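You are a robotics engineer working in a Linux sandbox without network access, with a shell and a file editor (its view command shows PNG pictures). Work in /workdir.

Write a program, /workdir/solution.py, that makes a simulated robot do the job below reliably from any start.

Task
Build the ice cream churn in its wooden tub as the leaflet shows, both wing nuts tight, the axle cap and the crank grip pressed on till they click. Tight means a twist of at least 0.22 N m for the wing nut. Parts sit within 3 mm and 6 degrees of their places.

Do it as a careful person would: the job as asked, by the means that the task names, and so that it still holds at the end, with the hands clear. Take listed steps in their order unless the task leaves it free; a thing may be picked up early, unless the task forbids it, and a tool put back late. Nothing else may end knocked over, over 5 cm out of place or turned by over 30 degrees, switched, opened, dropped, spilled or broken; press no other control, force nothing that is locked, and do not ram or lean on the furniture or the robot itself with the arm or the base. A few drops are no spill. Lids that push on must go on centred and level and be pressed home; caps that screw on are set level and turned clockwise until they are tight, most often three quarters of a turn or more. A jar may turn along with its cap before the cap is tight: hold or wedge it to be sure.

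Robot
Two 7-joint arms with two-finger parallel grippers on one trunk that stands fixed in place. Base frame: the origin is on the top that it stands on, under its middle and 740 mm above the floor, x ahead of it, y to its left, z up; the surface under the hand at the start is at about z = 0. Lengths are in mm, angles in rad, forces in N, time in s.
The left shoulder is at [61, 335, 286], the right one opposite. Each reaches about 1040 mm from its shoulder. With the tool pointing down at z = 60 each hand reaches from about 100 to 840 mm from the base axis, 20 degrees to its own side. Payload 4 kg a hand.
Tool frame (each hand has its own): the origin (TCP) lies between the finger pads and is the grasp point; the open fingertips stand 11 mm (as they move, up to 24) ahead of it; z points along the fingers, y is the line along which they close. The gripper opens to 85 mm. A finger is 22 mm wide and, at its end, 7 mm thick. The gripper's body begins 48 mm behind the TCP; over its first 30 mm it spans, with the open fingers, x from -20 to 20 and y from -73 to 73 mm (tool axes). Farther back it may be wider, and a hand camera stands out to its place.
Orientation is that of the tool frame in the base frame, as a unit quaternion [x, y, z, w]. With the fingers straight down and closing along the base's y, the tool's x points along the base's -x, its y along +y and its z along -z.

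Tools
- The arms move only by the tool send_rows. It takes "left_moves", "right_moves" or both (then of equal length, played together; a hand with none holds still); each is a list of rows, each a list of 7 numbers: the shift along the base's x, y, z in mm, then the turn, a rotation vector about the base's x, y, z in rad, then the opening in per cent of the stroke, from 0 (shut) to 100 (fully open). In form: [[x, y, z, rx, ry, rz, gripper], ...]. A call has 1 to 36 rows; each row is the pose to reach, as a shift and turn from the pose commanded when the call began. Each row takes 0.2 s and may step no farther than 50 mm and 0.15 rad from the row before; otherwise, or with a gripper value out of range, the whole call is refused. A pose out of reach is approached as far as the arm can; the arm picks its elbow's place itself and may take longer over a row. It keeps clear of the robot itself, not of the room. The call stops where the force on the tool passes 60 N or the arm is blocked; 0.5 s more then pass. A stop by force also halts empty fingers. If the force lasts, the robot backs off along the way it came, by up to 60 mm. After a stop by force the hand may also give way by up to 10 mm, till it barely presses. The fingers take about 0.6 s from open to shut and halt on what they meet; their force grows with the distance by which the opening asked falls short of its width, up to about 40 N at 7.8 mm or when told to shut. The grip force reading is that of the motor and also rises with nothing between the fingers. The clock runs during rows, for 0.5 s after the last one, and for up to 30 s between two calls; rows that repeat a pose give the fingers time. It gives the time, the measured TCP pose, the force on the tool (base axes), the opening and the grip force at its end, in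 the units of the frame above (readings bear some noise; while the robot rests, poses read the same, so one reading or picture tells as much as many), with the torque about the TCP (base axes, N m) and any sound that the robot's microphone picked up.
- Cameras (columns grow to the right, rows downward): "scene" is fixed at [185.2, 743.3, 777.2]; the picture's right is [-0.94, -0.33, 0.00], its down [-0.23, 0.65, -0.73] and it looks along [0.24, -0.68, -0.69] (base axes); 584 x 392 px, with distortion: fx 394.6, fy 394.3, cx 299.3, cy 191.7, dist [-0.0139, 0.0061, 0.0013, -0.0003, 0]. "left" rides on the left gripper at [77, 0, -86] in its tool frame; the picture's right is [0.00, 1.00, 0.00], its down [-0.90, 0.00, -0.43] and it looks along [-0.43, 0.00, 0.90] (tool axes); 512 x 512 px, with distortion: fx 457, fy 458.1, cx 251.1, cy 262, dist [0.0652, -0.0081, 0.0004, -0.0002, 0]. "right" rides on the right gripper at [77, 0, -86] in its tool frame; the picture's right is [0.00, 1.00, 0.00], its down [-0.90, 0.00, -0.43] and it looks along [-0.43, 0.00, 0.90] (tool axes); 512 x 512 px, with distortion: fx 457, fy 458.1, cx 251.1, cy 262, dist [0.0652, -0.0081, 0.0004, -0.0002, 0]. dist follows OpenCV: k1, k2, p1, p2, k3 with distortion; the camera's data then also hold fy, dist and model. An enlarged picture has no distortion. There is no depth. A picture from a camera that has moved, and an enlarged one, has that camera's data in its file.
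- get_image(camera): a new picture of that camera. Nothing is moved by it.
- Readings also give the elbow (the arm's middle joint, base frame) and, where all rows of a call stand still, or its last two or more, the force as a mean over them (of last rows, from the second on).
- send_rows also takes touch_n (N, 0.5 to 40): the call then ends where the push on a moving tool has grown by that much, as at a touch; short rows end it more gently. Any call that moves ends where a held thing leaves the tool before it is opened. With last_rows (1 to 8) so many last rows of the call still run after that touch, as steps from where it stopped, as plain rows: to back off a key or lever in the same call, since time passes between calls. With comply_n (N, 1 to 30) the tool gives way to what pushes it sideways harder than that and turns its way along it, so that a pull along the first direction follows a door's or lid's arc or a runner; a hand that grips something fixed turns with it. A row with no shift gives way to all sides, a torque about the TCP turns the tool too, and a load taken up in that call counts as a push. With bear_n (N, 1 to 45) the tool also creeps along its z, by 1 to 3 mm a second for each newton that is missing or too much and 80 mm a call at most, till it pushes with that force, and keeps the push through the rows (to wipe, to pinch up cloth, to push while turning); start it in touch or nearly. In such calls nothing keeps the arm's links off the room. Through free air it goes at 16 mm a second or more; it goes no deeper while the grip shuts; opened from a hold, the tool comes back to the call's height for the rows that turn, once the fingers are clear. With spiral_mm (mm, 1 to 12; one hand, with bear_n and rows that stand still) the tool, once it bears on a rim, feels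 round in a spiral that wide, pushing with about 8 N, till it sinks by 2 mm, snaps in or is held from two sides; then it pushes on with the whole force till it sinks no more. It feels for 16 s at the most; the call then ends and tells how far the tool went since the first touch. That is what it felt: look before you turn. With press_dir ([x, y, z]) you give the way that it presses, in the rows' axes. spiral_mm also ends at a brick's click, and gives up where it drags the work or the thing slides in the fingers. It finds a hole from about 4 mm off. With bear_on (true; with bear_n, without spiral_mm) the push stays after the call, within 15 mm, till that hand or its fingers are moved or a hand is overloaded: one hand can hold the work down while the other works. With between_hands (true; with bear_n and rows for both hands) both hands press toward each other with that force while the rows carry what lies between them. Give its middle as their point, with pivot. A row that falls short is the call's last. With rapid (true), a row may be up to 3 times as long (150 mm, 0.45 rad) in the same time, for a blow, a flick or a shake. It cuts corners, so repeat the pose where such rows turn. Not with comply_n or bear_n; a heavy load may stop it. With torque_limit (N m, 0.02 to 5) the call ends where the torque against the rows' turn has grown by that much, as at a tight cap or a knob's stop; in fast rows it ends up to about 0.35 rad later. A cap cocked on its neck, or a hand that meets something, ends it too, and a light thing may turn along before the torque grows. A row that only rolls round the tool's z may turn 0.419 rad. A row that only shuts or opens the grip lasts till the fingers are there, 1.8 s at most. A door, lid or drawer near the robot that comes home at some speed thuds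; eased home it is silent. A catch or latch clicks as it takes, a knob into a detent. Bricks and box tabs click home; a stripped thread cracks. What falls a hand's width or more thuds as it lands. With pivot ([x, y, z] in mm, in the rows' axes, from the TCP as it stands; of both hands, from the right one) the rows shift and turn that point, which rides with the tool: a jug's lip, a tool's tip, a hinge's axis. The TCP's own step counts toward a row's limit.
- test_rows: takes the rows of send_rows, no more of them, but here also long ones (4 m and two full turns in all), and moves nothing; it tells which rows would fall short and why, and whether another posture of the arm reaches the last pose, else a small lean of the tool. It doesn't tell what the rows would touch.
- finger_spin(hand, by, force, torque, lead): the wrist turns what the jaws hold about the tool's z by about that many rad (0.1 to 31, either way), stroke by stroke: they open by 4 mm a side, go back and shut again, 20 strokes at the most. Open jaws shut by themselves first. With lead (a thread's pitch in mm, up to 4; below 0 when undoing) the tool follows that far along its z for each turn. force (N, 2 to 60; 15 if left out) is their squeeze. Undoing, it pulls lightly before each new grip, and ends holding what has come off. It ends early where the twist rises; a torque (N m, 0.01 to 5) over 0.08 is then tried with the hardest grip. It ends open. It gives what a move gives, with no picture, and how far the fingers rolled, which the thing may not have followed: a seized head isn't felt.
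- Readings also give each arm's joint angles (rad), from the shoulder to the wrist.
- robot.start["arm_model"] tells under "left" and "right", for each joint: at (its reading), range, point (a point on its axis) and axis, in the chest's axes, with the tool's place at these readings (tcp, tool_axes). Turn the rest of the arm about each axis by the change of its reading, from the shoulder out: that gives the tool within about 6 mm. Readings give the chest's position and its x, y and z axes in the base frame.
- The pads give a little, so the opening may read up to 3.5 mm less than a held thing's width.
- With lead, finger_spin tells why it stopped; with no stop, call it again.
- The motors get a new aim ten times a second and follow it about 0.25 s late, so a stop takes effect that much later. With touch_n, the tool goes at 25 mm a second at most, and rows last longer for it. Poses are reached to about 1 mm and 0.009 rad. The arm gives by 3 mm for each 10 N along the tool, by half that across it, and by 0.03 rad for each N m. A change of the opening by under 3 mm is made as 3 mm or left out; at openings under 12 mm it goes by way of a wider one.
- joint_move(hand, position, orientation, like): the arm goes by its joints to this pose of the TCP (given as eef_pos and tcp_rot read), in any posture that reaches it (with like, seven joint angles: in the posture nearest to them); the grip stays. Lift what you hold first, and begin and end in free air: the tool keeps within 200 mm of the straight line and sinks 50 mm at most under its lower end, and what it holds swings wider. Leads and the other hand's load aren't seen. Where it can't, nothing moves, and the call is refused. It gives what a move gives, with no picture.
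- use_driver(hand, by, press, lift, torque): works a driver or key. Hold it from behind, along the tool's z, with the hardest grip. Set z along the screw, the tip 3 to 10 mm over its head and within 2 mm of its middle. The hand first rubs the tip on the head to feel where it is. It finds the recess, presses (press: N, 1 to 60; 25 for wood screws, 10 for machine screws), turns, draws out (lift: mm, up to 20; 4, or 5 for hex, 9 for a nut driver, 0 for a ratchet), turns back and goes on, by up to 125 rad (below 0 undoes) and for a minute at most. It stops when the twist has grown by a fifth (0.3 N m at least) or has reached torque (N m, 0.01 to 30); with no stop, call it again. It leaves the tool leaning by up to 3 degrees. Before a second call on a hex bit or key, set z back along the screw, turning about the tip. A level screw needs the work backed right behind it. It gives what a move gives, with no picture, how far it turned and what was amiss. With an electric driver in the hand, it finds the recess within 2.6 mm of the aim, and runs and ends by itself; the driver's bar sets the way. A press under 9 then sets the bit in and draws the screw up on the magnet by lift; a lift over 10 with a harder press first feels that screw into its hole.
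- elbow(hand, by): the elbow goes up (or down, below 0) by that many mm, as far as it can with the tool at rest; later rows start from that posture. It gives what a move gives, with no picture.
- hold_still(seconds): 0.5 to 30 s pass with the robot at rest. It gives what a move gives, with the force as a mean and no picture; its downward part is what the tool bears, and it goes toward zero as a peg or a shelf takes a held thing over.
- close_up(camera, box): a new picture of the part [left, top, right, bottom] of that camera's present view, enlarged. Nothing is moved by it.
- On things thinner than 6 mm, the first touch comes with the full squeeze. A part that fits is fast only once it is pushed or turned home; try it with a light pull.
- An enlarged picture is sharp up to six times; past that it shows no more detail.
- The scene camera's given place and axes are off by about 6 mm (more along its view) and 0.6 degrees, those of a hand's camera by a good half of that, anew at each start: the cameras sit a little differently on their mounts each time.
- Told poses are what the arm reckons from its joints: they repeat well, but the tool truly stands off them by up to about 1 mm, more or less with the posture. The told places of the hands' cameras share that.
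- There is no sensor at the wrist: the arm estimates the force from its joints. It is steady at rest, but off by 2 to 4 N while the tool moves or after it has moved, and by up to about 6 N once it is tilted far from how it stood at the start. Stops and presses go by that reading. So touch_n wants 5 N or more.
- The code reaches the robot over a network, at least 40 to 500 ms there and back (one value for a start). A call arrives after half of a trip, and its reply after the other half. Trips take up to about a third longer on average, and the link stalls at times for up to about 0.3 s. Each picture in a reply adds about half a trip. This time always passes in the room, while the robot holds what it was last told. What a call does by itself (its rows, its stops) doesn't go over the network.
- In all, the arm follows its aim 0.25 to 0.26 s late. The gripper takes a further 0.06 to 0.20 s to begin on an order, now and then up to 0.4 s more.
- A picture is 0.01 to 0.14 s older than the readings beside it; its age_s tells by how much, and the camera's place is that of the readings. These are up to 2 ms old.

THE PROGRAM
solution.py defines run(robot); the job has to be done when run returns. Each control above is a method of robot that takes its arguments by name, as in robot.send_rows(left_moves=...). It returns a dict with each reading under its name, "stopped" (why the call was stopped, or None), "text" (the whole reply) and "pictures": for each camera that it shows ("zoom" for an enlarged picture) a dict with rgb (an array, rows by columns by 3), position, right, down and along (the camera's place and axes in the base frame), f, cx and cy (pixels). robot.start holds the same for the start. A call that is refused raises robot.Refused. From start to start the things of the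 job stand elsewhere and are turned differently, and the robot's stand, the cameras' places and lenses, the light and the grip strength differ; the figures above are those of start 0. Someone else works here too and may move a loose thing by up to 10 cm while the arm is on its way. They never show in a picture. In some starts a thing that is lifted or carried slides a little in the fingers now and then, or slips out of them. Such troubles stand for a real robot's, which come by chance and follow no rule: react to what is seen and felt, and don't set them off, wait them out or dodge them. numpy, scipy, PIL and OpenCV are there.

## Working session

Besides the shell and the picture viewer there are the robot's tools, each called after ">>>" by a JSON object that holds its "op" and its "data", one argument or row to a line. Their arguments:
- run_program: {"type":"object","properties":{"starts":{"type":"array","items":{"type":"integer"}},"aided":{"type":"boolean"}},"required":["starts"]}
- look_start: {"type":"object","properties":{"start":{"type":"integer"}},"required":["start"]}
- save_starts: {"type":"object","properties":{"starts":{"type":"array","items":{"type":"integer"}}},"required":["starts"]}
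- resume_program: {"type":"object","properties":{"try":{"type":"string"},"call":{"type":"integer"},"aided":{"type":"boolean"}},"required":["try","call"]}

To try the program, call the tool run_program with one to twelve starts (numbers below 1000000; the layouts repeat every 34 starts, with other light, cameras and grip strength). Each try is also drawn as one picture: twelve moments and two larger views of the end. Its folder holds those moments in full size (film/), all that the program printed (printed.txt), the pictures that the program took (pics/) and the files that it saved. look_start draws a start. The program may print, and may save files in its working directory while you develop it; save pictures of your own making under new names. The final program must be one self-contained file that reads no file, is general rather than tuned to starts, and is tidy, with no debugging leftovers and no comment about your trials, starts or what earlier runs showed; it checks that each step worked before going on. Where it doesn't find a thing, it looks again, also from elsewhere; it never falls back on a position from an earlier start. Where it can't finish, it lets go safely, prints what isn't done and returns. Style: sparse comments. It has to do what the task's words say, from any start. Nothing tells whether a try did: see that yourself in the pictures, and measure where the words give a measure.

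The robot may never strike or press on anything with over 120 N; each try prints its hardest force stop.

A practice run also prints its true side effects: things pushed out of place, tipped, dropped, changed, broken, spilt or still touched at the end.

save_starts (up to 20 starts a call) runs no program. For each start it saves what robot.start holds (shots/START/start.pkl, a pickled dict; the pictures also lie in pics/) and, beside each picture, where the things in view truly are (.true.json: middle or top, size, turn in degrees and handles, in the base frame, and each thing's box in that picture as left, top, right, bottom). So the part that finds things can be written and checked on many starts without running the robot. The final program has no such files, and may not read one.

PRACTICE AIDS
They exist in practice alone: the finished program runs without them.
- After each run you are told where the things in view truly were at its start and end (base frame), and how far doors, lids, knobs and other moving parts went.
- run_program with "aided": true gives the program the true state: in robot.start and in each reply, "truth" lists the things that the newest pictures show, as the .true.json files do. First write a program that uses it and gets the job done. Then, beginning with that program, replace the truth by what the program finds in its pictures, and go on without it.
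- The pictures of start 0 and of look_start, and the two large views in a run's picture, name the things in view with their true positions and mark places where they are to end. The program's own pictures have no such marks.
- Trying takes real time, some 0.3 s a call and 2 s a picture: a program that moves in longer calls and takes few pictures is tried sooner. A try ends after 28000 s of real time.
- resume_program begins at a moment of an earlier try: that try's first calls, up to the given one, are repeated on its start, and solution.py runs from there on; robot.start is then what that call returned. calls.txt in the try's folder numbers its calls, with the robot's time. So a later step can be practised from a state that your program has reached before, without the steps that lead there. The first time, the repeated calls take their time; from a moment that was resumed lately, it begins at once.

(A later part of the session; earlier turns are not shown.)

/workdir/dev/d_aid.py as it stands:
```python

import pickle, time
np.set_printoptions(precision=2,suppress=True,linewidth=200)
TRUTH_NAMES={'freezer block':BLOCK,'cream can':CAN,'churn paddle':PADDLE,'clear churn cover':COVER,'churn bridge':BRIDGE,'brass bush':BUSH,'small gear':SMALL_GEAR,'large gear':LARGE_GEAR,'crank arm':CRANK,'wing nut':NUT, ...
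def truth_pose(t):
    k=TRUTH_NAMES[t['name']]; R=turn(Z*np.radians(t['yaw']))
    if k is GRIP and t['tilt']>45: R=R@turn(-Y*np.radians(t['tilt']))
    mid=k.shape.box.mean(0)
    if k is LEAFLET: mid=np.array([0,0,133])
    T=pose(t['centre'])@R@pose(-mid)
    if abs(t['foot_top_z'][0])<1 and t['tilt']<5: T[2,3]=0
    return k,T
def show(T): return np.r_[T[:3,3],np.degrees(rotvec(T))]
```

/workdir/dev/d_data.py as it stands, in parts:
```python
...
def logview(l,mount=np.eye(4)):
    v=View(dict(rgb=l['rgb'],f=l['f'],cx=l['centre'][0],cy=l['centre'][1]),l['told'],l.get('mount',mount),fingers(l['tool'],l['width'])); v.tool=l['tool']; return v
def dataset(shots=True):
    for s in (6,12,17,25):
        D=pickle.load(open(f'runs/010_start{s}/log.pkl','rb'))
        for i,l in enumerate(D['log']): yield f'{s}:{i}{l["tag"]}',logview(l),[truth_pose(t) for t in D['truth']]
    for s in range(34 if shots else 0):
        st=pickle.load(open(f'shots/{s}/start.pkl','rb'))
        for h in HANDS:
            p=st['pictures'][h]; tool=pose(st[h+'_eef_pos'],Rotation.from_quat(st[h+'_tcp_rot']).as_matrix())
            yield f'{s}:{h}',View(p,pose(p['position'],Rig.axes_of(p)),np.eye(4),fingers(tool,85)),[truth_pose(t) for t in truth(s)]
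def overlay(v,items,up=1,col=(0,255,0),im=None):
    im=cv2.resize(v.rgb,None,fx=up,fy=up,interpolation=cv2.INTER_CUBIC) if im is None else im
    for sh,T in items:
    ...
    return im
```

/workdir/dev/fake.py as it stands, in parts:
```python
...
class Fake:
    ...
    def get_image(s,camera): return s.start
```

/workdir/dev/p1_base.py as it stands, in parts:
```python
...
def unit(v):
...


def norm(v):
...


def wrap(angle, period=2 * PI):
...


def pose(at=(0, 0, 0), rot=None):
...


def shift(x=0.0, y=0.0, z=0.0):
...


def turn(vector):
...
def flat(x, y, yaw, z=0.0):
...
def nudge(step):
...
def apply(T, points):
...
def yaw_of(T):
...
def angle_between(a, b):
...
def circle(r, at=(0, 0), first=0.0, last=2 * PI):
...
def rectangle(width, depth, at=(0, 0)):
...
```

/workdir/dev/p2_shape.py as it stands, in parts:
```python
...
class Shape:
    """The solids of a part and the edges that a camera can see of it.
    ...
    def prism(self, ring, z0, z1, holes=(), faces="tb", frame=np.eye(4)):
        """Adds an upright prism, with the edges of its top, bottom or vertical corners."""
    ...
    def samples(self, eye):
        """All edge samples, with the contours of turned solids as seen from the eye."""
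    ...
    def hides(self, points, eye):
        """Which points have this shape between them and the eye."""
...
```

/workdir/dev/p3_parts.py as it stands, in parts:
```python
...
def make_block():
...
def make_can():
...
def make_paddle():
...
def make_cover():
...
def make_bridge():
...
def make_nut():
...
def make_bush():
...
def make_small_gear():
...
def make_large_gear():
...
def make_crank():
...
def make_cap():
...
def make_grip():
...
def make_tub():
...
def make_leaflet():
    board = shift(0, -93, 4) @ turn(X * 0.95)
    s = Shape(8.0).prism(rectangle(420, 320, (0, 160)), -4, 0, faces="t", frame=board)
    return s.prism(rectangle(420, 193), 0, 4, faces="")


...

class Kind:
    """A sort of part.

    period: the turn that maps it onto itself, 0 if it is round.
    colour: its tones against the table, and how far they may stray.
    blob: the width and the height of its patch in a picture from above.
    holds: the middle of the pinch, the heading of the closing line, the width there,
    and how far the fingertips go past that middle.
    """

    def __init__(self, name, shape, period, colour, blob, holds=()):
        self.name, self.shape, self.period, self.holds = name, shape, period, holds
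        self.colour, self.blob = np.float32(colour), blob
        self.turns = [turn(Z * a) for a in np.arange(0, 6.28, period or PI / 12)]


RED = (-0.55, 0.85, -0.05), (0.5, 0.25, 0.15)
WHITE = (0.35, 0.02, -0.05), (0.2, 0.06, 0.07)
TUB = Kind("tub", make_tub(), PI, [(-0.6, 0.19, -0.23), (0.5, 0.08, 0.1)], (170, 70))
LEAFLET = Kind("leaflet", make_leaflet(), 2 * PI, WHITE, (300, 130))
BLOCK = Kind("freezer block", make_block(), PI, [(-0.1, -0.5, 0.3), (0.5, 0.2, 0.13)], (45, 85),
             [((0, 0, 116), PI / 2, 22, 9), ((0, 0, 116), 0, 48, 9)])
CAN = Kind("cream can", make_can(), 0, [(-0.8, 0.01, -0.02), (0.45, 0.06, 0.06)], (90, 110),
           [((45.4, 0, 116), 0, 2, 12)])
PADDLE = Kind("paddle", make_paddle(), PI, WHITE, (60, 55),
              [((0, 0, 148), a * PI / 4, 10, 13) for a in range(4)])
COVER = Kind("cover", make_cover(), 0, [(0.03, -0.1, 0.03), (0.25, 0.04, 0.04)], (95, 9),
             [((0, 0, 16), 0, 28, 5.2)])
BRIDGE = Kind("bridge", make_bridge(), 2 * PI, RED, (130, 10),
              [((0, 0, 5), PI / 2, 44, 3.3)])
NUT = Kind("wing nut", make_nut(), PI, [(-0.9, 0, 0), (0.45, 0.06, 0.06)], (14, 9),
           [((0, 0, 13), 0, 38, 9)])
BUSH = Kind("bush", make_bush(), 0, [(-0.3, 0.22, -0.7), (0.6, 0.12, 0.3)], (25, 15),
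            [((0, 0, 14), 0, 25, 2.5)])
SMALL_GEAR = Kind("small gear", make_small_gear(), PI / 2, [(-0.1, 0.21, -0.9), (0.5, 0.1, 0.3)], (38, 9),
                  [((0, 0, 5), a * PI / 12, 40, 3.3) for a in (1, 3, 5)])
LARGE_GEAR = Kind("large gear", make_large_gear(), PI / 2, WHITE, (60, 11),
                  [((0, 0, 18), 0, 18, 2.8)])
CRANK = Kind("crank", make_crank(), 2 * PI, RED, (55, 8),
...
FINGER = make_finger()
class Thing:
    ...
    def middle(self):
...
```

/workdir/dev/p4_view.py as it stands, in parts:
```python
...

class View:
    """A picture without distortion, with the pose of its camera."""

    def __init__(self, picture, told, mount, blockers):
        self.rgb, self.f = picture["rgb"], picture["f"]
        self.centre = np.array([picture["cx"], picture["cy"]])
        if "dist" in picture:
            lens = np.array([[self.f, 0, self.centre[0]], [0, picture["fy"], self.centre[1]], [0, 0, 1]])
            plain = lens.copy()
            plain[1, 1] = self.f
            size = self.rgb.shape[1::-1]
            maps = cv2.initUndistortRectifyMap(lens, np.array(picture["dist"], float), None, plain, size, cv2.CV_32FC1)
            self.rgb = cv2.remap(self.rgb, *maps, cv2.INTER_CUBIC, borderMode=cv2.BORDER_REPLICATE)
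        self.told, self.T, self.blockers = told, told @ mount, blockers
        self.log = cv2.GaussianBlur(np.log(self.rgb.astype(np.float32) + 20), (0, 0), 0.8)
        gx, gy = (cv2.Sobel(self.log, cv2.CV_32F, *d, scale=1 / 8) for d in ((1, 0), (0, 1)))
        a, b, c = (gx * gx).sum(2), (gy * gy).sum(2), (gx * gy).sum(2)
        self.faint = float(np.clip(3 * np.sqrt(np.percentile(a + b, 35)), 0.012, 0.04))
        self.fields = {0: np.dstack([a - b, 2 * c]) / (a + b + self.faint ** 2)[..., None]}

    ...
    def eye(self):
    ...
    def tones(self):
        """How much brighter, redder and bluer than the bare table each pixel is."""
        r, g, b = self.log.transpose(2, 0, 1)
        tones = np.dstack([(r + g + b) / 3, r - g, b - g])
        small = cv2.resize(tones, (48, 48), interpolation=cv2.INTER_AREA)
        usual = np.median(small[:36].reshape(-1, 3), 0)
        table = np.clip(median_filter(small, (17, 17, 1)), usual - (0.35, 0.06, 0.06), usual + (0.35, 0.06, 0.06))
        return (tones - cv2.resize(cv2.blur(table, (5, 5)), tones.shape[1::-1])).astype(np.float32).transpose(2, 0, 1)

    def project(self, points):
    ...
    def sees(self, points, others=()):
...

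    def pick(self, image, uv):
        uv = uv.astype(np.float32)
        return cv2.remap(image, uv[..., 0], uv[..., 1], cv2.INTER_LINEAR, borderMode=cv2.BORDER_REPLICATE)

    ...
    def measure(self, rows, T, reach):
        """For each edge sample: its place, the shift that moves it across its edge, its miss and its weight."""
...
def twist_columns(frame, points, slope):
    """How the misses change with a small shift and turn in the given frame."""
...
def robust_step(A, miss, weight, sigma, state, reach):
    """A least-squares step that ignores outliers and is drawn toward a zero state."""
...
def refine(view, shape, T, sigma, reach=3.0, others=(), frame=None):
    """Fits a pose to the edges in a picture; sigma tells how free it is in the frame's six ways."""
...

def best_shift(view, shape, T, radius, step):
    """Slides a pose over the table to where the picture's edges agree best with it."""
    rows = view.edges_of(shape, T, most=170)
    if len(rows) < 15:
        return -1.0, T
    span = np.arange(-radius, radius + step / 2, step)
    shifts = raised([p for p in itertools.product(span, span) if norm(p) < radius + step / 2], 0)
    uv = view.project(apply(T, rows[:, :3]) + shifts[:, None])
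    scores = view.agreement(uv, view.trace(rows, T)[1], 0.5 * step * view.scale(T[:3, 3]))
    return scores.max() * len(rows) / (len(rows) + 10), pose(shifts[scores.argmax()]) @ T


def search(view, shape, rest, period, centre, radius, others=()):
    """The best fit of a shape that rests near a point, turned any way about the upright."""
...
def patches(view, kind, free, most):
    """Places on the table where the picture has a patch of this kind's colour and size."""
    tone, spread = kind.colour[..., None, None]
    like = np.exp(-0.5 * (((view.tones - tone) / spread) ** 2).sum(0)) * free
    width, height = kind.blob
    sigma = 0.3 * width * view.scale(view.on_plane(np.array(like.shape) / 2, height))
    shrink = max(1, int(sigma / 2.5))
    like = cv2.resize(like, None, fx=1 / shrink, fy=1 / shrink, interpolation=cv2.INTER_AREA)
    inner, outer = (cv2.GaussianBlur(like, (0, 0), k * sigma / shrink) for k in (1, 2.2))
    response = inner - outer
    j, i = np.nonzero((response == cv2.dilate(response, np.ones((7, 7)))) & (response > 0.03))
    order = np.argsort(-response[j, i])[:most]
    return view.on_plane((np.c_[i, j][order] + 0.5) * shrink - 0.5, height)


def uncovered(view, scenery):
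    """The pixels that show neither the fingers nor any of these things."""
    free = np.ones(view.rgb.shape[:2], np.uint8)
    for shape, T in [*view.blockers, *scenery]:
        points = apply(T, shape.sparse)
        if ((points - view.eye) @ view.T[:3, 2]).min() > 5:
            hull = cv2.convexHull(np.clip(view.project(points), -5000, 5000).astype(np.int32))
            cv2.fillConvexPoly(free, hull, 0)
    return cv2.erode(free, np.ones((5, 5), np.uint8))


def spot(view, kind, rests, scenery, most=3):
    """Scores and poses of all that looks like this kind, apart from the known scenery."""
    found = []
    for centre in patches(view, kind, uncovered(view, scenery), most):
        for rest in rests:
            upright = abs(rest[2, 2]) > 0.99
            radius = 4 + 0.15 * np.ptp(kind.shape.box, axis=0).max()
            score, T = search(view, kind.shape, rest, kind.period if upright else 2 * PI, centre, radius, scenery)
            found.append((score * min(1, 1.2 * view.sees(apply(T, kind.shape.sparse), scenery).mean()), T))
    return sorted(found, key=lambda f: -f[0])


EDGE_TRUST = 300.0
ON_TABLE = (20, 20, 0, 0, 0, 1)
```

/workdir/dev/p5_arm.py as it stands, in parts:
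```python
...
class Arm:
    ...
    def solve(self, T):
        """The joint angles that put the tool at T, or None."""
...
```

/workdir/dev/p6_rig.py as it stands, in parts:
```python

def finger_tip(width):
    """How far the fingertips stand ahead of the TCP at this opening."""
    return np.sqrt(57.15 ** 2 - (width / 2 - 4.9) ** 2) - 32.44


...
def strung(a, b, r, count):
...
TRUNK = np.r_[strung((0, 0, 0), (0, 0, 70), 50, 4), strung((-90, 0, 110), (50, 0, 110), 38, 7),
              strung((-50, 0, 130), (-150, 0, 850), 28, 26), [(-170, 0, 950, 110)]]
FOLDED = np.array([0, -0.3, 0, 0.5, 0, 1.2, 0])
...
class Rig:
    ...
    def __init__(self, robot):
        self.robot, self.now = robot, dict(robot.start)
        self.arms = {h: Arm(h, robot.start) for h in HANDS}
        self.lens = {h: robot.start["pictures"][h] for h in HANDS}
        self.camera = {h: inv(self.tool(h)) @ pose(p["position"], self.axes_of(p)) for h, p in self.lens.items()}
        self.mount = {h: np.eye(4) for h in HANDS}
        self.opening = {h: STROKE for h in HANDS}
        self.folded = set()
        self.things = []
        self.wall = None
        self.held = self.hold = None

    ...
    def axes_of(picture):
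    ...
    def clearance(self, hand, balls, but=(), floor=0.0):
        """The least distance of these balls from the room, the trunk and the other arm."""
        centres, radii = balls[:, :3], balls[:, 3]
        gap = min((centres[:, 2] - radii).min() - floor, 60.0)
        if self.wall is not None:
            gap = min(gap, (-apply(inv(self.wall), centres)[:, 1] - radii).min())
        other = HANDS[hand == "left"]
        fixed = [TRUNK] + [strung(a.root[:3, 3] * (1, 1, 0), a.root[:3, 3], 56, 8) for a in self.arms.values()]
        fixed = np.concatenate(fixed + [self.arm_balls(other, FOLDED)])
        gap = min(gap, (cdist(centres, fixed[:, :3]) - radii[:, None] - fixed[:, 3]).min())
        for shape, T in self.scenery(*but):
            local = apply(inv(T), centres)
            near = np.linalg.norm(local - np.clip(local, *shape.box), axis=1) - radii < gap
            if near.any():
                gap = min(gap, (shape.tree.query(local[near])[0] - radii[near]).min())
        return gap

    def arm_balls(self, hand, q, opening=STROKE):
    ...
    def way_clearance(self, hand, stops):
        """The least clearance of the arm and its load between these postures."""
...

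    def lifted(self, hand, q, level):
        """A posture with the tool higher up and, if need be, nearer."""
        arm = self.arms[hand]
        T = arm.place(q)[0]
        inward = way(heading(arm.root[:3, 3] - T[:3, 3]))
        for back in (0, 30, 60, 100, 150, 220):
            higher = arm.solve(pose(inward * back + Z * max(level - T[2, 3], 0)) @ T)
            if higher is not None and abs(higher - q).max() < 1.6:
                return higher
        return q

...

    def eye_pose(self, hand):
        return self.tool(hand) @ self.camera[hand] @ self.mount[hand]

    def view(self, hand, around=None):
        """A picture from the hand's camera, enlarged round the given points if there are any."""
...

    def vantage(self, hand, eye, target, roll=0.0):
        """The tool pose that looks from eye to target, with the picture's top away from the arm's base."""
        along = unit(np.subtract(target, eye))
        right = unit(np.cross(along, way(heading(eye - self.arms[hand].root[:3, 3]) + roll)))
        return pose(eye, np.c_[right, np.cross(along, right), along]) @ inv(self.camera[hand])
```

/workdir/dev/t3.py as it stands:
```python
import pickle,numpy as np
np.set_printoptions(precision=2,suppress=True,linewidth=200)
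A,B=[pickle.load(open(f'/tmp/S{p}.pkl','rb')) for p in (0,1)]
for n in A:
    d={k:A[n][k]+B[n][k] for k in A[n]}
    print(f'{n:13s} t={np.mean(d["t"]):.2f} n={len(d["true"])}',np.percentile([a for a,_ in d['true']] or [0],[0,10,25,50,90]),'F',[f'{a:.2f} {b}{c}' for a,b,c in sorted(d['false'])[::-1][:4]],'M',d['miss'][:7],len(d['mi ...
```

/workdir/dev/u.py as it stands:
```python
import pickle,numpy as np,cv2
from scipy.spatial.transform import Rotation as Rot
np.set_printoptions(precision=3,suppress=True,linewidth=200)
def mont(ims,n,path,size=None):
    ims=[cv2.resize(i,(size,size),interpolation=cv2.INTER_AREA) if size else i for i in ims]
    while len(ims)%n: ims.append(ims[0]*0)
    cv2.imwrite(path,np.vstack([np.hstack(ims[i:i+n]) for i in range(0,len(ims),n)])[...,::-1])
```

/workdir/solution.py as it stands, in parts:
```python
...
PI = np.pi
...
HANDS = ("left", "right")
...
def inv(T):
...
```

View /workdir/pics/m.png

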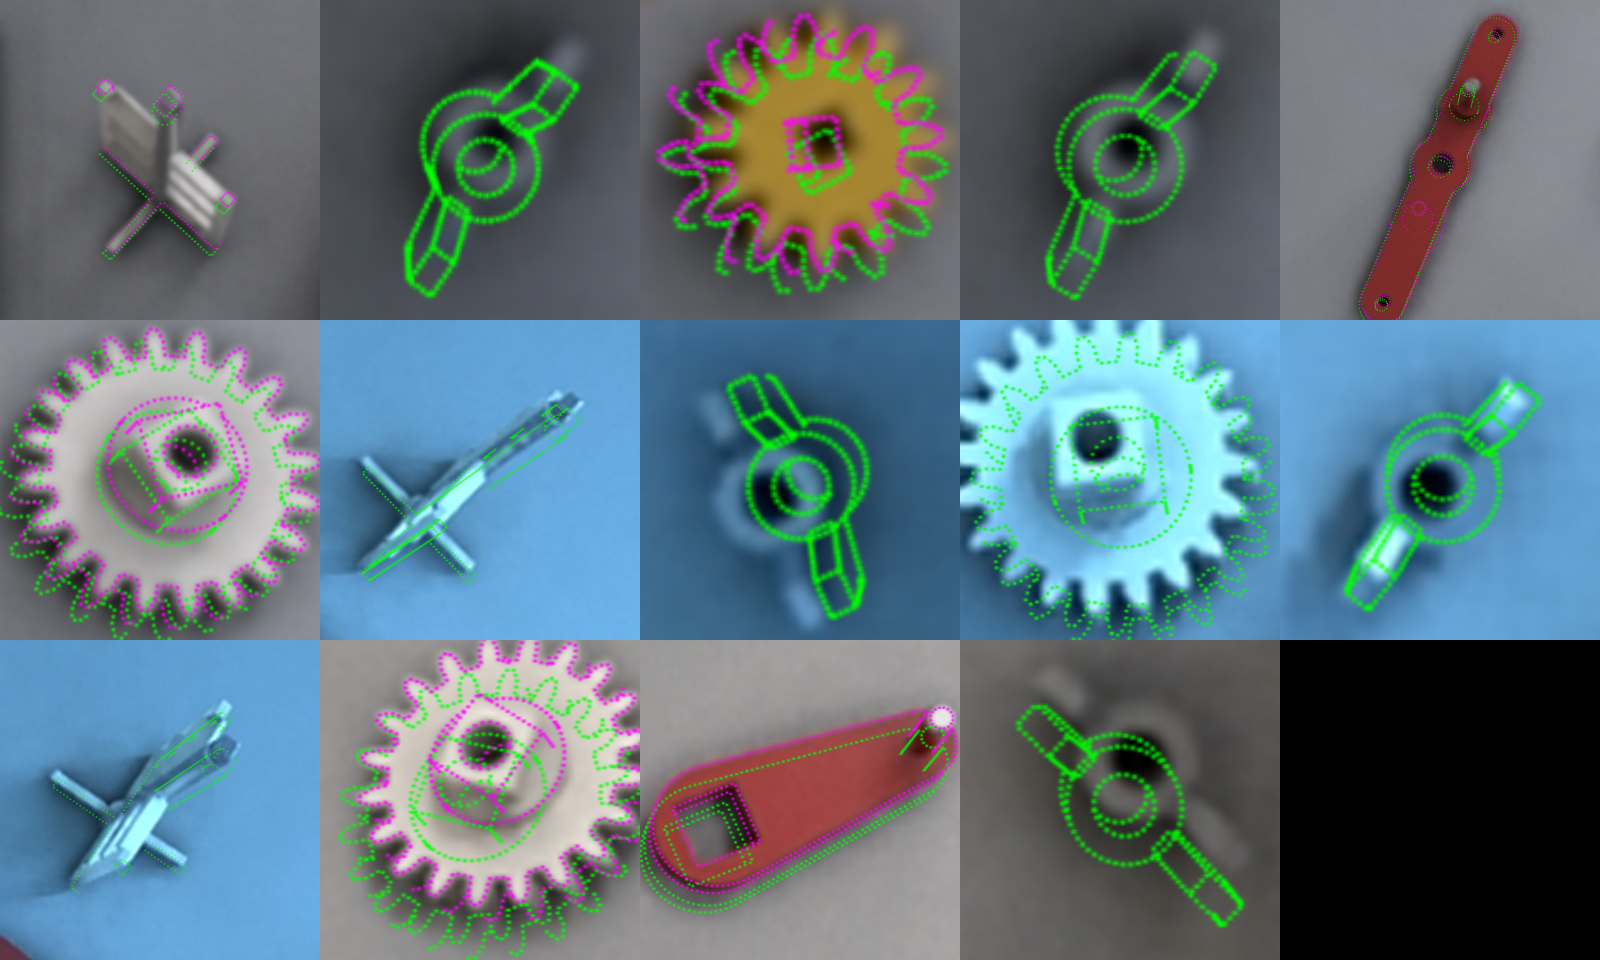

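```bash
cd /workdir; python3 - <<'EOF'
s=open('/workdir/dev/p3_parts.py').read()
i=s.index('class Kind:'); j=s.index('PARTS = ')
s=s[:i]+'''class Kind:
    """A sort of part.

    period: the turn that maps it onto itself, 0 if it is round; guise: a turn that nearly does.
    blob: the width and the height of its patch in a picture from above.
    holds: the middle of the pinch, the heading of the closing line, the width there,
    and how far the fingertips go past that middle.
    tones: its colour against the table, each with how far it may stray.
    """

    def __init__(self, name, shape, period, blob, holds=(), guise=None, **tones):
        self.name, self.shape, self.period, self.blob, self.holds = name, shape, period, blob, holds
        self.tones = {"red": (0.01, 0.06), "blue": (-0.02, 0.07), **tones}
        self.turns = [turn(Z * a) for a in np.arange(0, 6.28, period or PI / 12)]
        self.guises = [turn(Z * a) for a in np.arange(guise, period - 0.01, guise)] if guise else []


RED = dict(red=(0.85, 0.25), blue=(-0.05, 0.15))
TUB = Kind("tub", make_tub(), PI, (170, 70), bright=(-0.6, 0.5), red=(0.19, 0.08), blue=(-0.23, 0.1))
LEAFLET = Kind("leaflet", make_leaflet(), 2 * PI, (300, 130), busy=(1, 0.4))
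BLOCK = Kind("freezer block", make_block(), PI, (45, 85), [((0, 0, 116), PI / 2, 22, 9), ((0, 0, 116), 0, 48, 9)],
             red=(-0.5, 0.2), blue=(0.3, 0.13))
CAN = Kind("cream can", make_can(), 0, (90, 110), [((45.4, 0, 116), 0, 2, 12)], bright=(-0.8, 0.45))
PADDLE = Kind("paddle", make_paddle(), PI, (70, 60), [((0, 0, 148), a * PI / 4, 10, 13) for a in range(4)], PI / 2,
              busy=(1, 0.4))
COVER = Kind("cover", make_cover(), 0, (95, 9), [((0, 0, 16), 0, 28, 5.2)],
             bright=(0.03, 0.25), red=(-0.1, 0.04), blue=(0.03, 0.04))
BRIDGE = Kind("bridge", make_bridge(), 2 * PI, (130, 10), [((0, 0, 5), PI / 2, 44, 3.3)], PI, **RED)
NUT = Kind("wing nut", make_nut(), PI, (22, 9), [((0, 0, 13), 0, 38, 9)], busy=(1, 0.4))
BUSH = Kind("bush", make_bush(), 0, (25, 15), [((0, 0, 14), 0, 25, 2.5)], red=(0.22, 0.12), blue=(-0.7, 0.3))
SMALL_GEAR = Kind("small gear", make_small_gear(), PI / 2, (38, 9), [((0, 0, 5), a * PI / 12, 40, 3.3) for a in (1, 3, 5)],
                  PI / 6, red=(0.21, 0.1), blue=(-0.9, 0.3))
LARGE_GEAR = Kind("large gear", make_large_gear(), PI / 2, (60, 11), [((0, 0, 18), 0, 18, 2.8)], PI / 10,
                  bright=(0.35, 0.2), blue=(-0.08, 0.12))
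CRANK = Kind("crank", make_crank(), 2 * PI, (55, 8), [((0, 0, 4), PI / 2, 36, 2.4)], **RED)
CAP = Kind("axle cap", make_cap(), 0, (22, 12), [((0, 0, 9), 0, 22, 5)], bright=(-0.95, 0.3))
GRIP = Kind("crank grip", make_grip(), 0, (30, 14), [((0, 0, 28), 0, 27, 9)], red=(0.19, 0.07), blue=(-0.33, 0.09))
'''+s[j:]
open('/workdir/dev/p3_parts.py','w').write(s)
s=open('/workdir/dev/p4_view.py').read()
s=s.replace('''        """How much brighter, redder and bluer than the bare table each pixel is."""''','''        """How much brighter, redder, bluer and busier than the bare table each pixel is."""''')
s=s.replace('''        return (tones - cv2.resize(cv2.blur(table, (5, 5)), tones.shape[1::-1])).astype(np.float32).transpose(2, 0, 1)
''','''        bright, red, blue = np.float32(tones - cv2.resize(cv2.blur(table, (5, 5)), r.shape[::-1])).transpose(2, 0, 1)
        busy = cv2.GaussianBlur(self.energy / (self.energy + 0.04 ** 2), (0, 0), 1.5)
        return dict(bright=np.clip(bright, -0.95, 0.35), red=red, blue=blue, busy=busy)
''')
s=s.replace('''        self.faint = float(np.clip(3 * np.sqrt(np.percentile(a + b, 35)), 0.012, 0.04))
        self.fields = {0: np.dstack([a - b, 2 * c]) / (a + b + self.faint ** 2)[..., None]}''','''        self.energy = a + b
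        self.faint = float(np.clip(3 * np.sqrt(np.percentile(self.energy, 35)), 0.012, 0.04))
        self.fields = {0: np.dstack([a - b, 2 * c]) / (self.energy + self.faint ** 2)[..., None]}''')
s=s.replace('''    tone, spread = kind.colour[..., None, None]
    like = np.exp(-0.5 * (((view.tones - tone) / spread) ** 2).sum(0)) * free
''','''    like = np.exp(-0.5 * sum(((view.tones[name] - tone) / spread) ** 2 for name, (tone, spread) in kind.tones.items())) * free
''')
s=s.replace('''    response = inner - outer
''','''    if width < 35:
        r = int(3 * sigma / shrink) + 1
        outer = (outer + cv2.dilate(inner, cv2.circle(np.zeros((2 * r + 1,) * 2, np.uint8), (r, r), r, 1))) / 2
    response = inner - outer
''')
i=s.index('def spot('); j=s.index('EDGE_TRUST =')
s=s[:i]+'''def locate(view, kind, rest, centre, radius, others=()):
    """The score and pose of a part that rests near a point."""
    upright = abs(rest[2, 2]) > 0.99
    score, T = search(view, kind.shape, rest, kind.period if upright else 2 * PI, centre, radius, others)
    guises = [refine(view, kind.shape, T @ guise, ON_TABLE, 2.0, others) for guise in kind.guises if upright]
    score, T = max([(score, T)] + [(view.score(kind.shape, T, others), T) for T in guises], key=lambda f: f[0])
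    return score * min(1.0, 1.25 * view.sees(apply(T, kind.shape.sparse), others).mean()), T


'''+s[j:]
open('/workdir/dev/p4_view.py','w').write(s)
EOF
cat > dev/t.py <<'EOF'
exec(open('dev/d_data.py').read())
S={}; LY=shift(0,0,10.44)@turn(Y*np.radians(84))
part=int(sys.argv[1])
ORDER=(TUB,BRIDGE,CRANK,BLOCK,CAN,COVER,SMALL_GEAR,BUSH,GRIP,LARGE_GEAR,CAP,PADDLE,NUT)
for n,(name,v,tr) in enumerate(dataset()):
    if n%2!=part or 'cal' in name: continue
    for i,k in enumerate(ORDER):
        big=[(a.shape,T) for a,T in tr if a is LEAFLET or a in ORDER[:i]]
        t0=time.time()
        found=[(*locate(v,k,LY if k is GRIP else np.eye(4),c,4+.15*np.ptp(k.shape.box,axis=0).max(),big),r) for r,c in enumerate(patches(v,k,uncovered(v,big),8 if k is NUT else 3))]
        d=S.setdefault(k.name,dict(true=[],false=[],miss=[],t=[],rank=[])); d['t'].append(time.time()-t0)
        mine=[T for a,T in tr if a is k]; hit=set()
        for sc,T,r in found:
            ok=[i for i,M in enumerate(mine) if norm(T[:3,3]-M[:3,3])<20 and (angle_between(T[:3,2],M[:3,2])<.2) and (not k.period or abs(wrap(yaw_of(T)-yaw_of(M),k.period))<.15)]
            if ok: 
                if ok[0] not in hit: d['rank'].append(r)
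                hit.add(ok[0]); d['true'].append((sc,name))
            else: d['false'].append((round(sc,2),name,'near' if any(norm(T[:3,3]-M[:3,3])<30 for M in mine) else ''))
        for i,M in enumerate(mine):
            if i not in hit and v.sees(apply(M,k.shape.sparse),[(a.shape,b) for a,b in tr if b is not M]).mean()>.9: d['miss'].append(name)
pickle.dump(S,open(f'/tmp/S{part}.pkl','wb'))
EOF
sed -i "s/len(d\['miss'\]))/len(d['miss']),'R',np.bincount(d['rank']))/" dev/t3.py
export OMP_NUM_THREADS=1 OPENBLAS_NUM_THREADS=1; time (python3 dev/t.py 0 & python3 dev/t.py 1; wait); python3 dev/t3.py
```

```text
tub           t=0.20 n=50 [0.18 0.25 0.37 0.45 0.76] F ['0.43 6:3gridnear', '0.40 25:3gridnear', '0.32 26:right', '0.26 17:left'] M [] 0 R [50]
bridge        t=0.22 n=36 [0.26 0.47 0.75 0.81 0.88] F ['0.61 28:leftnear', '0.58 6:4gridnear', '0.54 20:right', '0.51 4:leftnear'] M [] 0 R [33  2]
crank         t=0.09 n=44 [0.12 0.39 0.75 0.81 0.89] F ['0.43 17:leftnear', '0.40 0:right', '0.38 17:4grid', '0.35 23:left'] M [] 0 R [44]
freezer block t=0.06 n=58 [0.14 0.61 0.77 0.84 0.91] F ['0.65 19:rightnear', '0.55 20:rightnear', '0.53 1:leftnear', '0.46 33:left'] M ['1:left', '29:left', '33:left', '8:right', '20:right'] 5 R [33 19]
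cream can     t=0.05 n=26 [0.17 0.54 0.61 0.69 0.82] F ['0.49 6:2gridnear', '0.43 28:right', '0.39 25:3grid', '0.38 4:right'] M ['17:3grid'] 1 R [25  1]
cover         t=0.02 n=27 [0.1  0.16 0.36 0.63 0.76] F ['0.20 6:1leaf', '0.20 12:4grid', '0.19 25:2grid', '0.18 12:right'] M [] 0 R [26  1]
small gear    t=0.06 n=25 [0.03 0.18 0.34 0.38 0.49] F ['0.14 23:right', '0.12 6:right', '0.11 28:left', '0.11 26:right'] M [] 0 R [25]
bush          t=0.02 n=31 [0.62 0.64 0.83 0.9  0.94] F ['0.58 30:left', '0.55 23:left', '0.55 12:5grid', '0.53 23:right'] M [] 0 R [30  1]
crank grip    t=0.09 n=27 [0.23 0.59 0.64 0.72 0.8 ] F ['0.55 17:3grid', '0.49 30:left', '0.45 33:left', '0.45 17:2grid'] M [] 0 R [27]
large gear    t=0.41 n=15 [0.36 0.4  0.42 0.49 0.56] F ['0.39 6:4gridnear', '0.15 6:left', '0.12 6:5grid', '0.12 15:right'] M ['6:4grid', '12:4grid', '30:left', '23:right', '24:right'] 5 R [4 7 4]
axle cap      t=0.03 n=30 [0.63 0.79 0.83 0.84 0.93] F ['0.71 16:left', '0.70 24:left', '0.66 31:left', '0.65 4:right'] M [] 0 R [29  1]
paddle        t=0.93 n=27 [0.09 0.35 0.47 0.59 0.64] F ['0.63 17:leftnear', '0.51 5:rightnear', '0.51 19:left', '0.48 25:right'] M ['17:left'] 1 R [27]
wing nut      t=0.44 n=44 [0.25 0.35 0.4  0.46 0.58] F ['0.44 6:4grid', '0.43 12:2gridnear', '0.42 30:rightnear', '0.40 12:1leafnear'] M ['6:0first', '12:0first', '12:2grid', '17:1leaf', '17:left', '30:left', '12:1leaf'] 13 R [36  5  1  2]
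real	2m5.494s
user	4m6.338s
sys	0m0.339s
```

```bash
cd /workdir; sed -i 's/bright=(0.35, 0.2), blue=(-0.08, 0.12))/bright=(0.35, 0.4), blue=(-0.08, 0.12), busy=(1, 0.5))/' dev/p3_parts.py
cat > dev/t2.py <<'EOF'
exec(open('dev/d_data.py').read())
ims=[]
for name,v,tr in dataset(False):
    if 'leaf' not in name: continue
    M=[T for a,T in tr if a is LEAFLET][0]; tub=[T for a,T in tr if a is TUB][0]
    im=overlay(v,[(LEAFLET.shape,M)],1)
    T=refine(v,LEAFLET.shape,M,(10,10,10,.05,.05,.05),15); print(show(inv(M)@T),v.score(LEAFLET.shape,T))
    t0=time.time()
    sc,T=search(v,LEAFLET.shape,turn(Z*(yaw_of(tub)-.35)),.7,apply(tub,(0,385,0)),130); print(sc,show(inv(M)@T),time.time()-t0)
    ims.append(overlay(v,[(LEAFLET.shape,T)],1,(255,0,255),im))
mont(ims,4,'pics/m.png',450)
EOF
python3 dev/t2.py
```

```text
[ 2.5  -6.81  8.01 -0.96 -0.25 -0.36] 0.5968627771884039
0.5432463393197913 [  3.1  -11.5   -0.     0.     0.    -4.42] 0.07795977592468262
[ 2.43 -3.7  15.01  2.12  2.    1.01] 0.6297427245104047
0.47162617938659496 [-3.73 -4.09  0.    0.    0.   -0.27] 0.08394694328308105
[  3.99 -12.17   6.45  -0.19   0.18   0.28] 0.7186339561504637
0.6824161095947798 [ 4.56 -9.93  0.   -0.    0.    0.19] 0.0819096565246582
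[ 4.82 -0.15  9.76  2.24 -1.16  0.28] 0.7115244822983853
0.5939744332059275 [12.67  1.17 -0.    0.   -0.    0.52] 0.08340239524841309
```

View /workdir/pics/m.png

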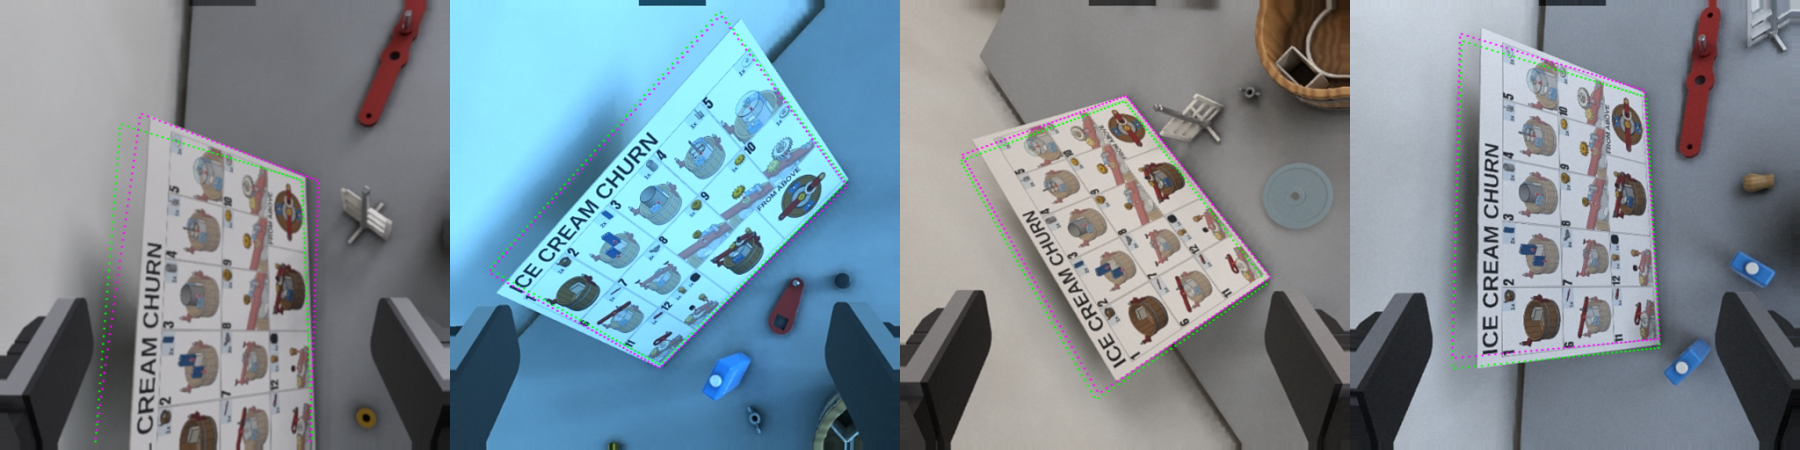

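```bash
cd /workdir; cat > dev/t2.py <<'EOF'
exec(open('dev/d_data.py').read())
from scipy.optimize import least_squares
C={'12':[(47,293),(289,20),(397,182),(207,368)],'17':[(213,392),(72,139),(227,96),(370,278)],'25':[(127,368),(132,29),(297,92),(311,347)]}
for name,v,tr in dataset(False):
    if 'leaf' not in name or name.split(':')[0] not in C: continue
    M=[T for a,T in tr if a is LEAFLET][0]; uv=np.array(C[name.split(':')[0]])*512/450
    f=lambda p:(v.project(apply(M@flat(p[4],0,p[5]),[(-210,p[0],p[1]),(210,p[0],p[1]),(210,p[2],p[3]),(-210,p[2],p[3])]))-uv).ravel()
    r=least_squares(f,[90,260,-90,5,0,0]); print(name,r.x,np.abs(r.fun).max())
EOF
python3 dev/t2.py
```

```text
12:1leaf [ 53.33 274.72 -96.71  16.17  -1.57   0.01] 1.437765017358771
17:1leaf [  49.54  269.26 -104.6     9.25   -1.53   -0.01] 4.120747275130327
25:1leaf [ 54.99 268.04 -97.63  14.25   2.63   0.  ] 0.7944006530588013
```

```bash
cd /workdir; python3 - <<'EOF'
s=open('/workdir/dev/p3_parts.py').read()
s=s.replace('''    board = shift(0, -93, 4) @ turn(X * 0.95)
    s = Shape(8.0).prism(rectangle(420, 320, (0, 160)), -4, 0, faces="t", frame=board)''','''    board = shift(0, -97, 11) @ turn(X * PI / 3)
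    s = Shape(8.0).prism(rectangle(420, 297, (0, 148.5)), -6, 0, faces="t", frame=board)''')
open('/workdir/dev/p3_parts.py','w').write(s)

s=open('/workdir/dev/p4_view.py').read()
i=s.index('class View:'); j=s.index('    def pick(')
s=s[:i]+'''class Camera:
    """What a pinhole camera at pose T can see past the things that block it."""

    def __init__(self, T, f, centre, size, blockers):
        self.T, self.f, self.centre, self.size, self.blockers = T, f, np.array(centre), np.array(size), blockers

    @property
    def eye(self):
        return self.T[:3, 3]

    def depth(self, points):
        return (points - self.eye) @ self.T[:3, 2]

    def project(self, points):
        q = (points - self.eye) @ self.T[:3, :3]
        return self.centre + self.f * q[..., :2] / np.maximum(q[..., 2:], 1.0)

    def inside(self, uv, margin=6):
        return ((uv > margin) & (uv < self.size - 1 - margin)).all(-1)

    def on_plane(self, uv, z):
        uv = np.asarray(uv, float)
        ray = np.concatenate([(uv - self.centre) / self.f, np.ones_like(uv[..., :1])], -1) @ self.T[:3, :3].T
        return self.eye + ray * ((z - self.eye[2]) / np.minimum(ray[..., 2:], -0.02))

    def scale(self, point):
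        """Pixels per mm at a point."""
        return self.f / max(self.depth(point), 1.0)

    def sees(self, points, others=()):
        seen = self.inside(self.project(points))
        for shape, T in [*self.blockers, *others]:
            back = inv(T)
            seen[seen] = ~shape.hides(apply(back, points[seen]), apply(back, self.eye))
        return seen

    def edges_of(self, shape, T, others=(), most=1000):
        """The edge samples of a shape at pose T that should be in sight."""
        rows = shape.samples(apply(inv(T), self.eye))
        rows = rows[::len(rows) // most + 1]
        p = apply(T, rows[:, :3])
        across = np.linalg.norm(np.cross(rows[:, 3:6] @ T[:3, :3].T, unit(p - self.eye)), axis=1)
        return rows[self.sees(p, [(shape, T), *others]) & (across > 0.3)]

    def trace(self, rows, T):
        """Pixels of edge samples, and the normals of the edges there."""
        p = apply(T, rows[:, :3])
        uv = self.project(p)
        t = unit(self.project(p + 0.1 * rows[:, 3:6] @ T[:3, :3].T) - uv)
        return uv, np.c_[t[:, 1], -t[:, 0]]


class View(Camera):
    """A picture without distortion, and the camera that took it."""

    def __init__(self, picture, T, blockers):
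        self.rgb = picture["rgb"]
        super().__init__(T, picture["f"], (picture["cx"], picture["cy"]), self.rgb.shape[1::-1], blockers)
        if "dist" in picture:
            lens, plain = (np.array([[self.f, 0, self.centre[0]], [0, fy, self.centre[1]], [0, 0, 1]])
                           for fy in (picture["fy"], self.f))
            dist = np.array(picture["dist"], float)
            maps = cv2.initUndistortRectifyMap(lens, dist, None, plain, self.rgb.shape[1::-1], cv2.CV_32FC1)
            self.rgb = cv2.remap(self.rgb, *maps, cv2.INTER_CUBIC, borderMode=cv2.BORDER_REPLICATE)
        self.log = cv2.GaussianBlur(np.log(self.rgb.astype(np.float32) + 20), (0, 0), 0.8)
        gx, gy = (cv2.Sobel(self.log, cv2.CV_32F, *d, scale=1 / 8) for d in ((1, 0), (0, 1)))
        a, b, c = (gx * gx).sum(2), (gy * gy).sum(2), (gx * gy).sum(2)
        self.energy = a + b
        self.faint = float(np.clip(3 * np.sqrt(np.percentile(self.energy, 35)), 0.012, 0.04))
        self.fields = {0: np.dstack([a - b, 2 * c]) / (self.energy + self.faint ** 2)[..., None]}

    @functools.cached_property
    def tones(self):
        """How much brighter, redder, bluer and busier than the bare table each pixel is."""
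        r, g, b = self.log.transpose(2, 0, 1)
        tones = np.dstack([(r + g + b) / 3, r - g, b - g])
        small = cv2.resize(tones, (48, 48), interpolation=cv2.INTER_AREA)
        usual = np.median(small[:36].reshape(-1, 3), 0)
        table = np.clip(median_filter(small, (17, 17, 1)), usual - (0.35, 0.06, 0.06), usual + (0.35, 0.06, 0.06))
        bright, red, blue = np.float32(tones - cv2.resize(cv2.blur(table, (5, 5)), r.shape[::-1])).transpose(2, 0, 1)
        busy = cv2.GaussianBlur(self.energy / (self.energy + 0.04 ** 2), (0, 0), 1.5)
        return dict(bright=np.clip(bright, -0.95, 0.35), red=red, blue=blue, busy=busy)

'''+s[j:]
s=s.replace('''def uncovered(view, scenery):
    """The pixels that show neither the fingers nor any of these things."""
    free = np.ones(view.rgb.shape[:2], np.uint8)
''','''def uncovered(view, scenery, balls):
    """The pixels that show neither the fingers nor any of these things and balls."""
    free = np.ones(view.rgb.shape[:2], np.uint8)
    for ball in balls[view.depth(balls[:, :3]) > 2 * balls[:, 3]]:
        u, v = view.project(ball[:3])
        cv2.circle(free, (int(u), int(v)), int(0.85 * ball[3] * view.scale(ball[:3])), 0, -1)
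''')
s=s.replace("if ((points - view.eye) @ view.T[:3, 2]).min() > 5:","if view.depth(points).min() > 5:")
s=s.replace('''def best_shift(''','''def calibrate(views, told, shape, T, others):
    """A camera's true pose on its mount, and a thing's pose, from several pictures of it."""
    count = len(views)
    sigma = np.r_[ON_TABLE, [4] * 3, [0.008] * 3, [0.15] * 3 * count]
    state, frame = np.zeros(len(sigma)), pose(T[:3, 3])
    fitted = T
    for span in (6, 5, 4, 3, 2, 1.5, 1, 0.8, 0.8):
        blocks = []
        for k, view in enumerate(views):
            p, slope, miss, weight = view.measure(view.edges_of(shape, fitted, others), fitted, span)
            jitter = np.kron(np.eye(count)[k], -slope)
            columns = np.c_[twist_columns(frame, p, slope), -twist_columns(view.T, p, slope), jitter]
            blocks.append((columns, miss, weight * 10 * EDGE_TRUST / len(p)))
        state += robust_step(*map(np.concatenate, zip(*blocks)), sigma, state, span)
        fitted, mount = frame @ nudge(state[:6]) @ inv(frame) @ T, nudge(state[6:12])
        for view, camera, jitter in zip(views, told, state[12:].reshape(-1, 3)):
            view.T = pose(jitter) @ camera @ mount
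    return mount, fitted


def best_shift(''')
open('/workdir/dev/p4_view.py','w').write(s)

s=open('/workdir/dev/p6_rig.py').read()
i=s.index('    def eye_pose('); j=s.index('    def vantage(')
s=s[:i]+'''    def camera_at(self, hand, tool):
        """The hand's camera as it would see from this tool pose."""
        lens, width = self.lens[hand], self.width(hand)
        blockers = [(FINGER, tool @ turn(Z * a) @ shift(0, width / 2, finger_tip(width))) for a in (0, PI)]
        return Camera(tool @ self.mount[hand], lens["f"], (lens["cx"], lens["cy"]), lens["rgb"].shape[1::-1], blockers)

    def view(self, hand, around=None):
        """A picture from the hand's camera, enlarged round the given points if there are any."""
        if around is None:
            picture = self.robot.get_image(camera=hand)["pictures"][hand]
        else:
            camera = self.camera_at(hand, self.tool(hand))
            full = camera.size.min()
            uv = np.clip(camera.project(around), 0, full)
            side = int(np.clip(1.15 * np.ptp(uv, axis=0).max() + 20, full / 5, full))
            left, top = (int(c) for c in np.clip((uv.min(0) + uv.max(0) - side) / 2, 0, full - side))
            picture = self.robot.close_up(camera=hand, box=[left, top, left + side, top + side])["pictures"]["zoom"]
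        tool = pose(self.tool(hand)[:3, 3], self.axes_of(picture) @ self.told_mount[hand][:3, :3].T)
        camera = self.camera_at(hand, tool)
        return View(picture, camera.T, camera.blockers)

'''+s[j:]
s=s.replace("self.camera = {h: inv(","self.told_mount = {h: inv(").replace("self.mount = {h: np.eye(4) for h in HANDS}","self.mount = dict(self.told_mount)").replace("@ inv(self.camera[hand])","@ inv(self.mount[hand])")
s=s.replace('''        other = HANDS[hand == "left"]
        fixed = [TRUNK] + [strung(a.root[:3, 3] * (1, 1, 0), a.root[:3, 3], 56, 8) for a in self.arms.values()]
        fixed = np.concatenate(fixed + [self.arm_balls(other, FOLDED)])
        gap''','''        fixed = self.fixed[hand]
        gap''')
s=s.replace('''        self.folded = set()
''','''        columns = [strung(a.root[:3, 3] * (1, 1, 0), a.root[:3, 3], 56, 8) for a in self.arms.values()]
        self.fixed = {h: np.concatenate([TRUNK, *columns, self.arm_balls(other(h), FOLDED)]) for h in HANDS}
        self.folded = set()
''')
s=s.replace('HANDS[hand == "left"]','other(hand)')
s=s.replace('''def finger_tip(''','''def other(hand):
    return HANDS[hand == "left"]


def finger_tip(''')
s=s.replace('''    def lifted(''','''    def can_be_at(self, hand, T, gap=25):
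        q = self.arms[hand].solve(T)
        return q is not None and self.way_clearance(hand, [q]) > gap

    def lifted(''')
open('/workdir/dev/p6_rig.py','w').write(s)
s=open('/workdir/dev/d_data.py').read()
s=s.replace("l['told'],l.get('mount',mount),fingers","l['told']@mount,fingers").replace("Rig.axes_of(p)),np.eye(4),fingers","Rig.axes_of(p)),fingers")
open('/workdir/dev/d_data.py','w').write(s)
EOF
cat > dev/t2.py <<'EOF'
exec(open('dev/d_data.py').read())
D={}
for name,v,tr in dataset(False):
    tub=[T for a,T in tr if a is TUB][0]
    if 'leaf' in name:
        M=[T for a,T in tr if a is LEAFLET][0]
        sc,T=search(v,LEAFLET.shape,turn(Z*(yaw_of(tub)-.35)),.7,apply(tub,(0,385,0)),130); print(name,sc,show(inv(M)@T))
    if 'cal' in name: D.setdefault(name.split(':')[0],[tub]).append(v)
ims=[]
for s,(tub,*vs) in D.items():
    T0=flat(3,-4,.01)@tub if 0 else tub@flat(3,-3,.02)
    t0=time.time(); told=[v.T for v in vs]
    m,T=calibrate(vs,told,TUB.shape,T0,[]); print(s,'mount',show(m),'tub',show(inv(tub)@T),[round(v.score(TUB.shape,T),2) for v in vs],[(v.T@inv(c@m))[:3,3] for v,c in zip(vs,told)],round(time.time()-t0,1))
    ims+=[overlay(v,[(TUB.shape,T)],2)[:800,112:912] for v in vs[:1]]
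mont(ims,3,'pics/m.png',640)
EOF
python3 dev/t2.py
```

```text
6:1leaf 0.9746525793592072 [ 1.6  -2.24  0.   -0.   -0.   -0.27]
12:1leaf 0.7946874678500431 [-5.2   7.41  0.    0.    0.    0.47]
17:1leaf 0.8064912740764001 [ 4.17 -8.19  0.   -0.    0.    0.19]
25:1leaf 0.9509122350526269 [ 4.59  3.65  0.   -0.   -0.    0.45]
6 mount [-2.74 -1.85 -0.74 -0.46 -0.01  0.07] tub [-0.    1.1   0.   -0.   -0.    0.08] [0.77, 0.8] [array([0.  , 0.  , 0.01]), array([-0.  , -0.  , -0.01])] 0.3
12 mount [-1.79 -1.84 10.91 -0.42  0.45  0.31] tub [-0.04  0.53  0.    0.    0.    0.14] [0.81, 0.77, 0.77] [array([-0.03,  0.13, -0.  ]), array([-0.1 , -0.13, -0.01]), array([ 0.13, -0.  , -0.01])] 0.4
25 mount [-1.84  2.19  1.58 -0.3   0.54  0.29] tub [ 0.2  -0.13  0.    0.    0.   -0.26] [0.82, 0.77, 0.76] [array([ 0.11,  0.04, -0.03]), array([-0.13,  0.07,  0.01]), array([ 0.02, -0.12,  0.02])] 0.4
```

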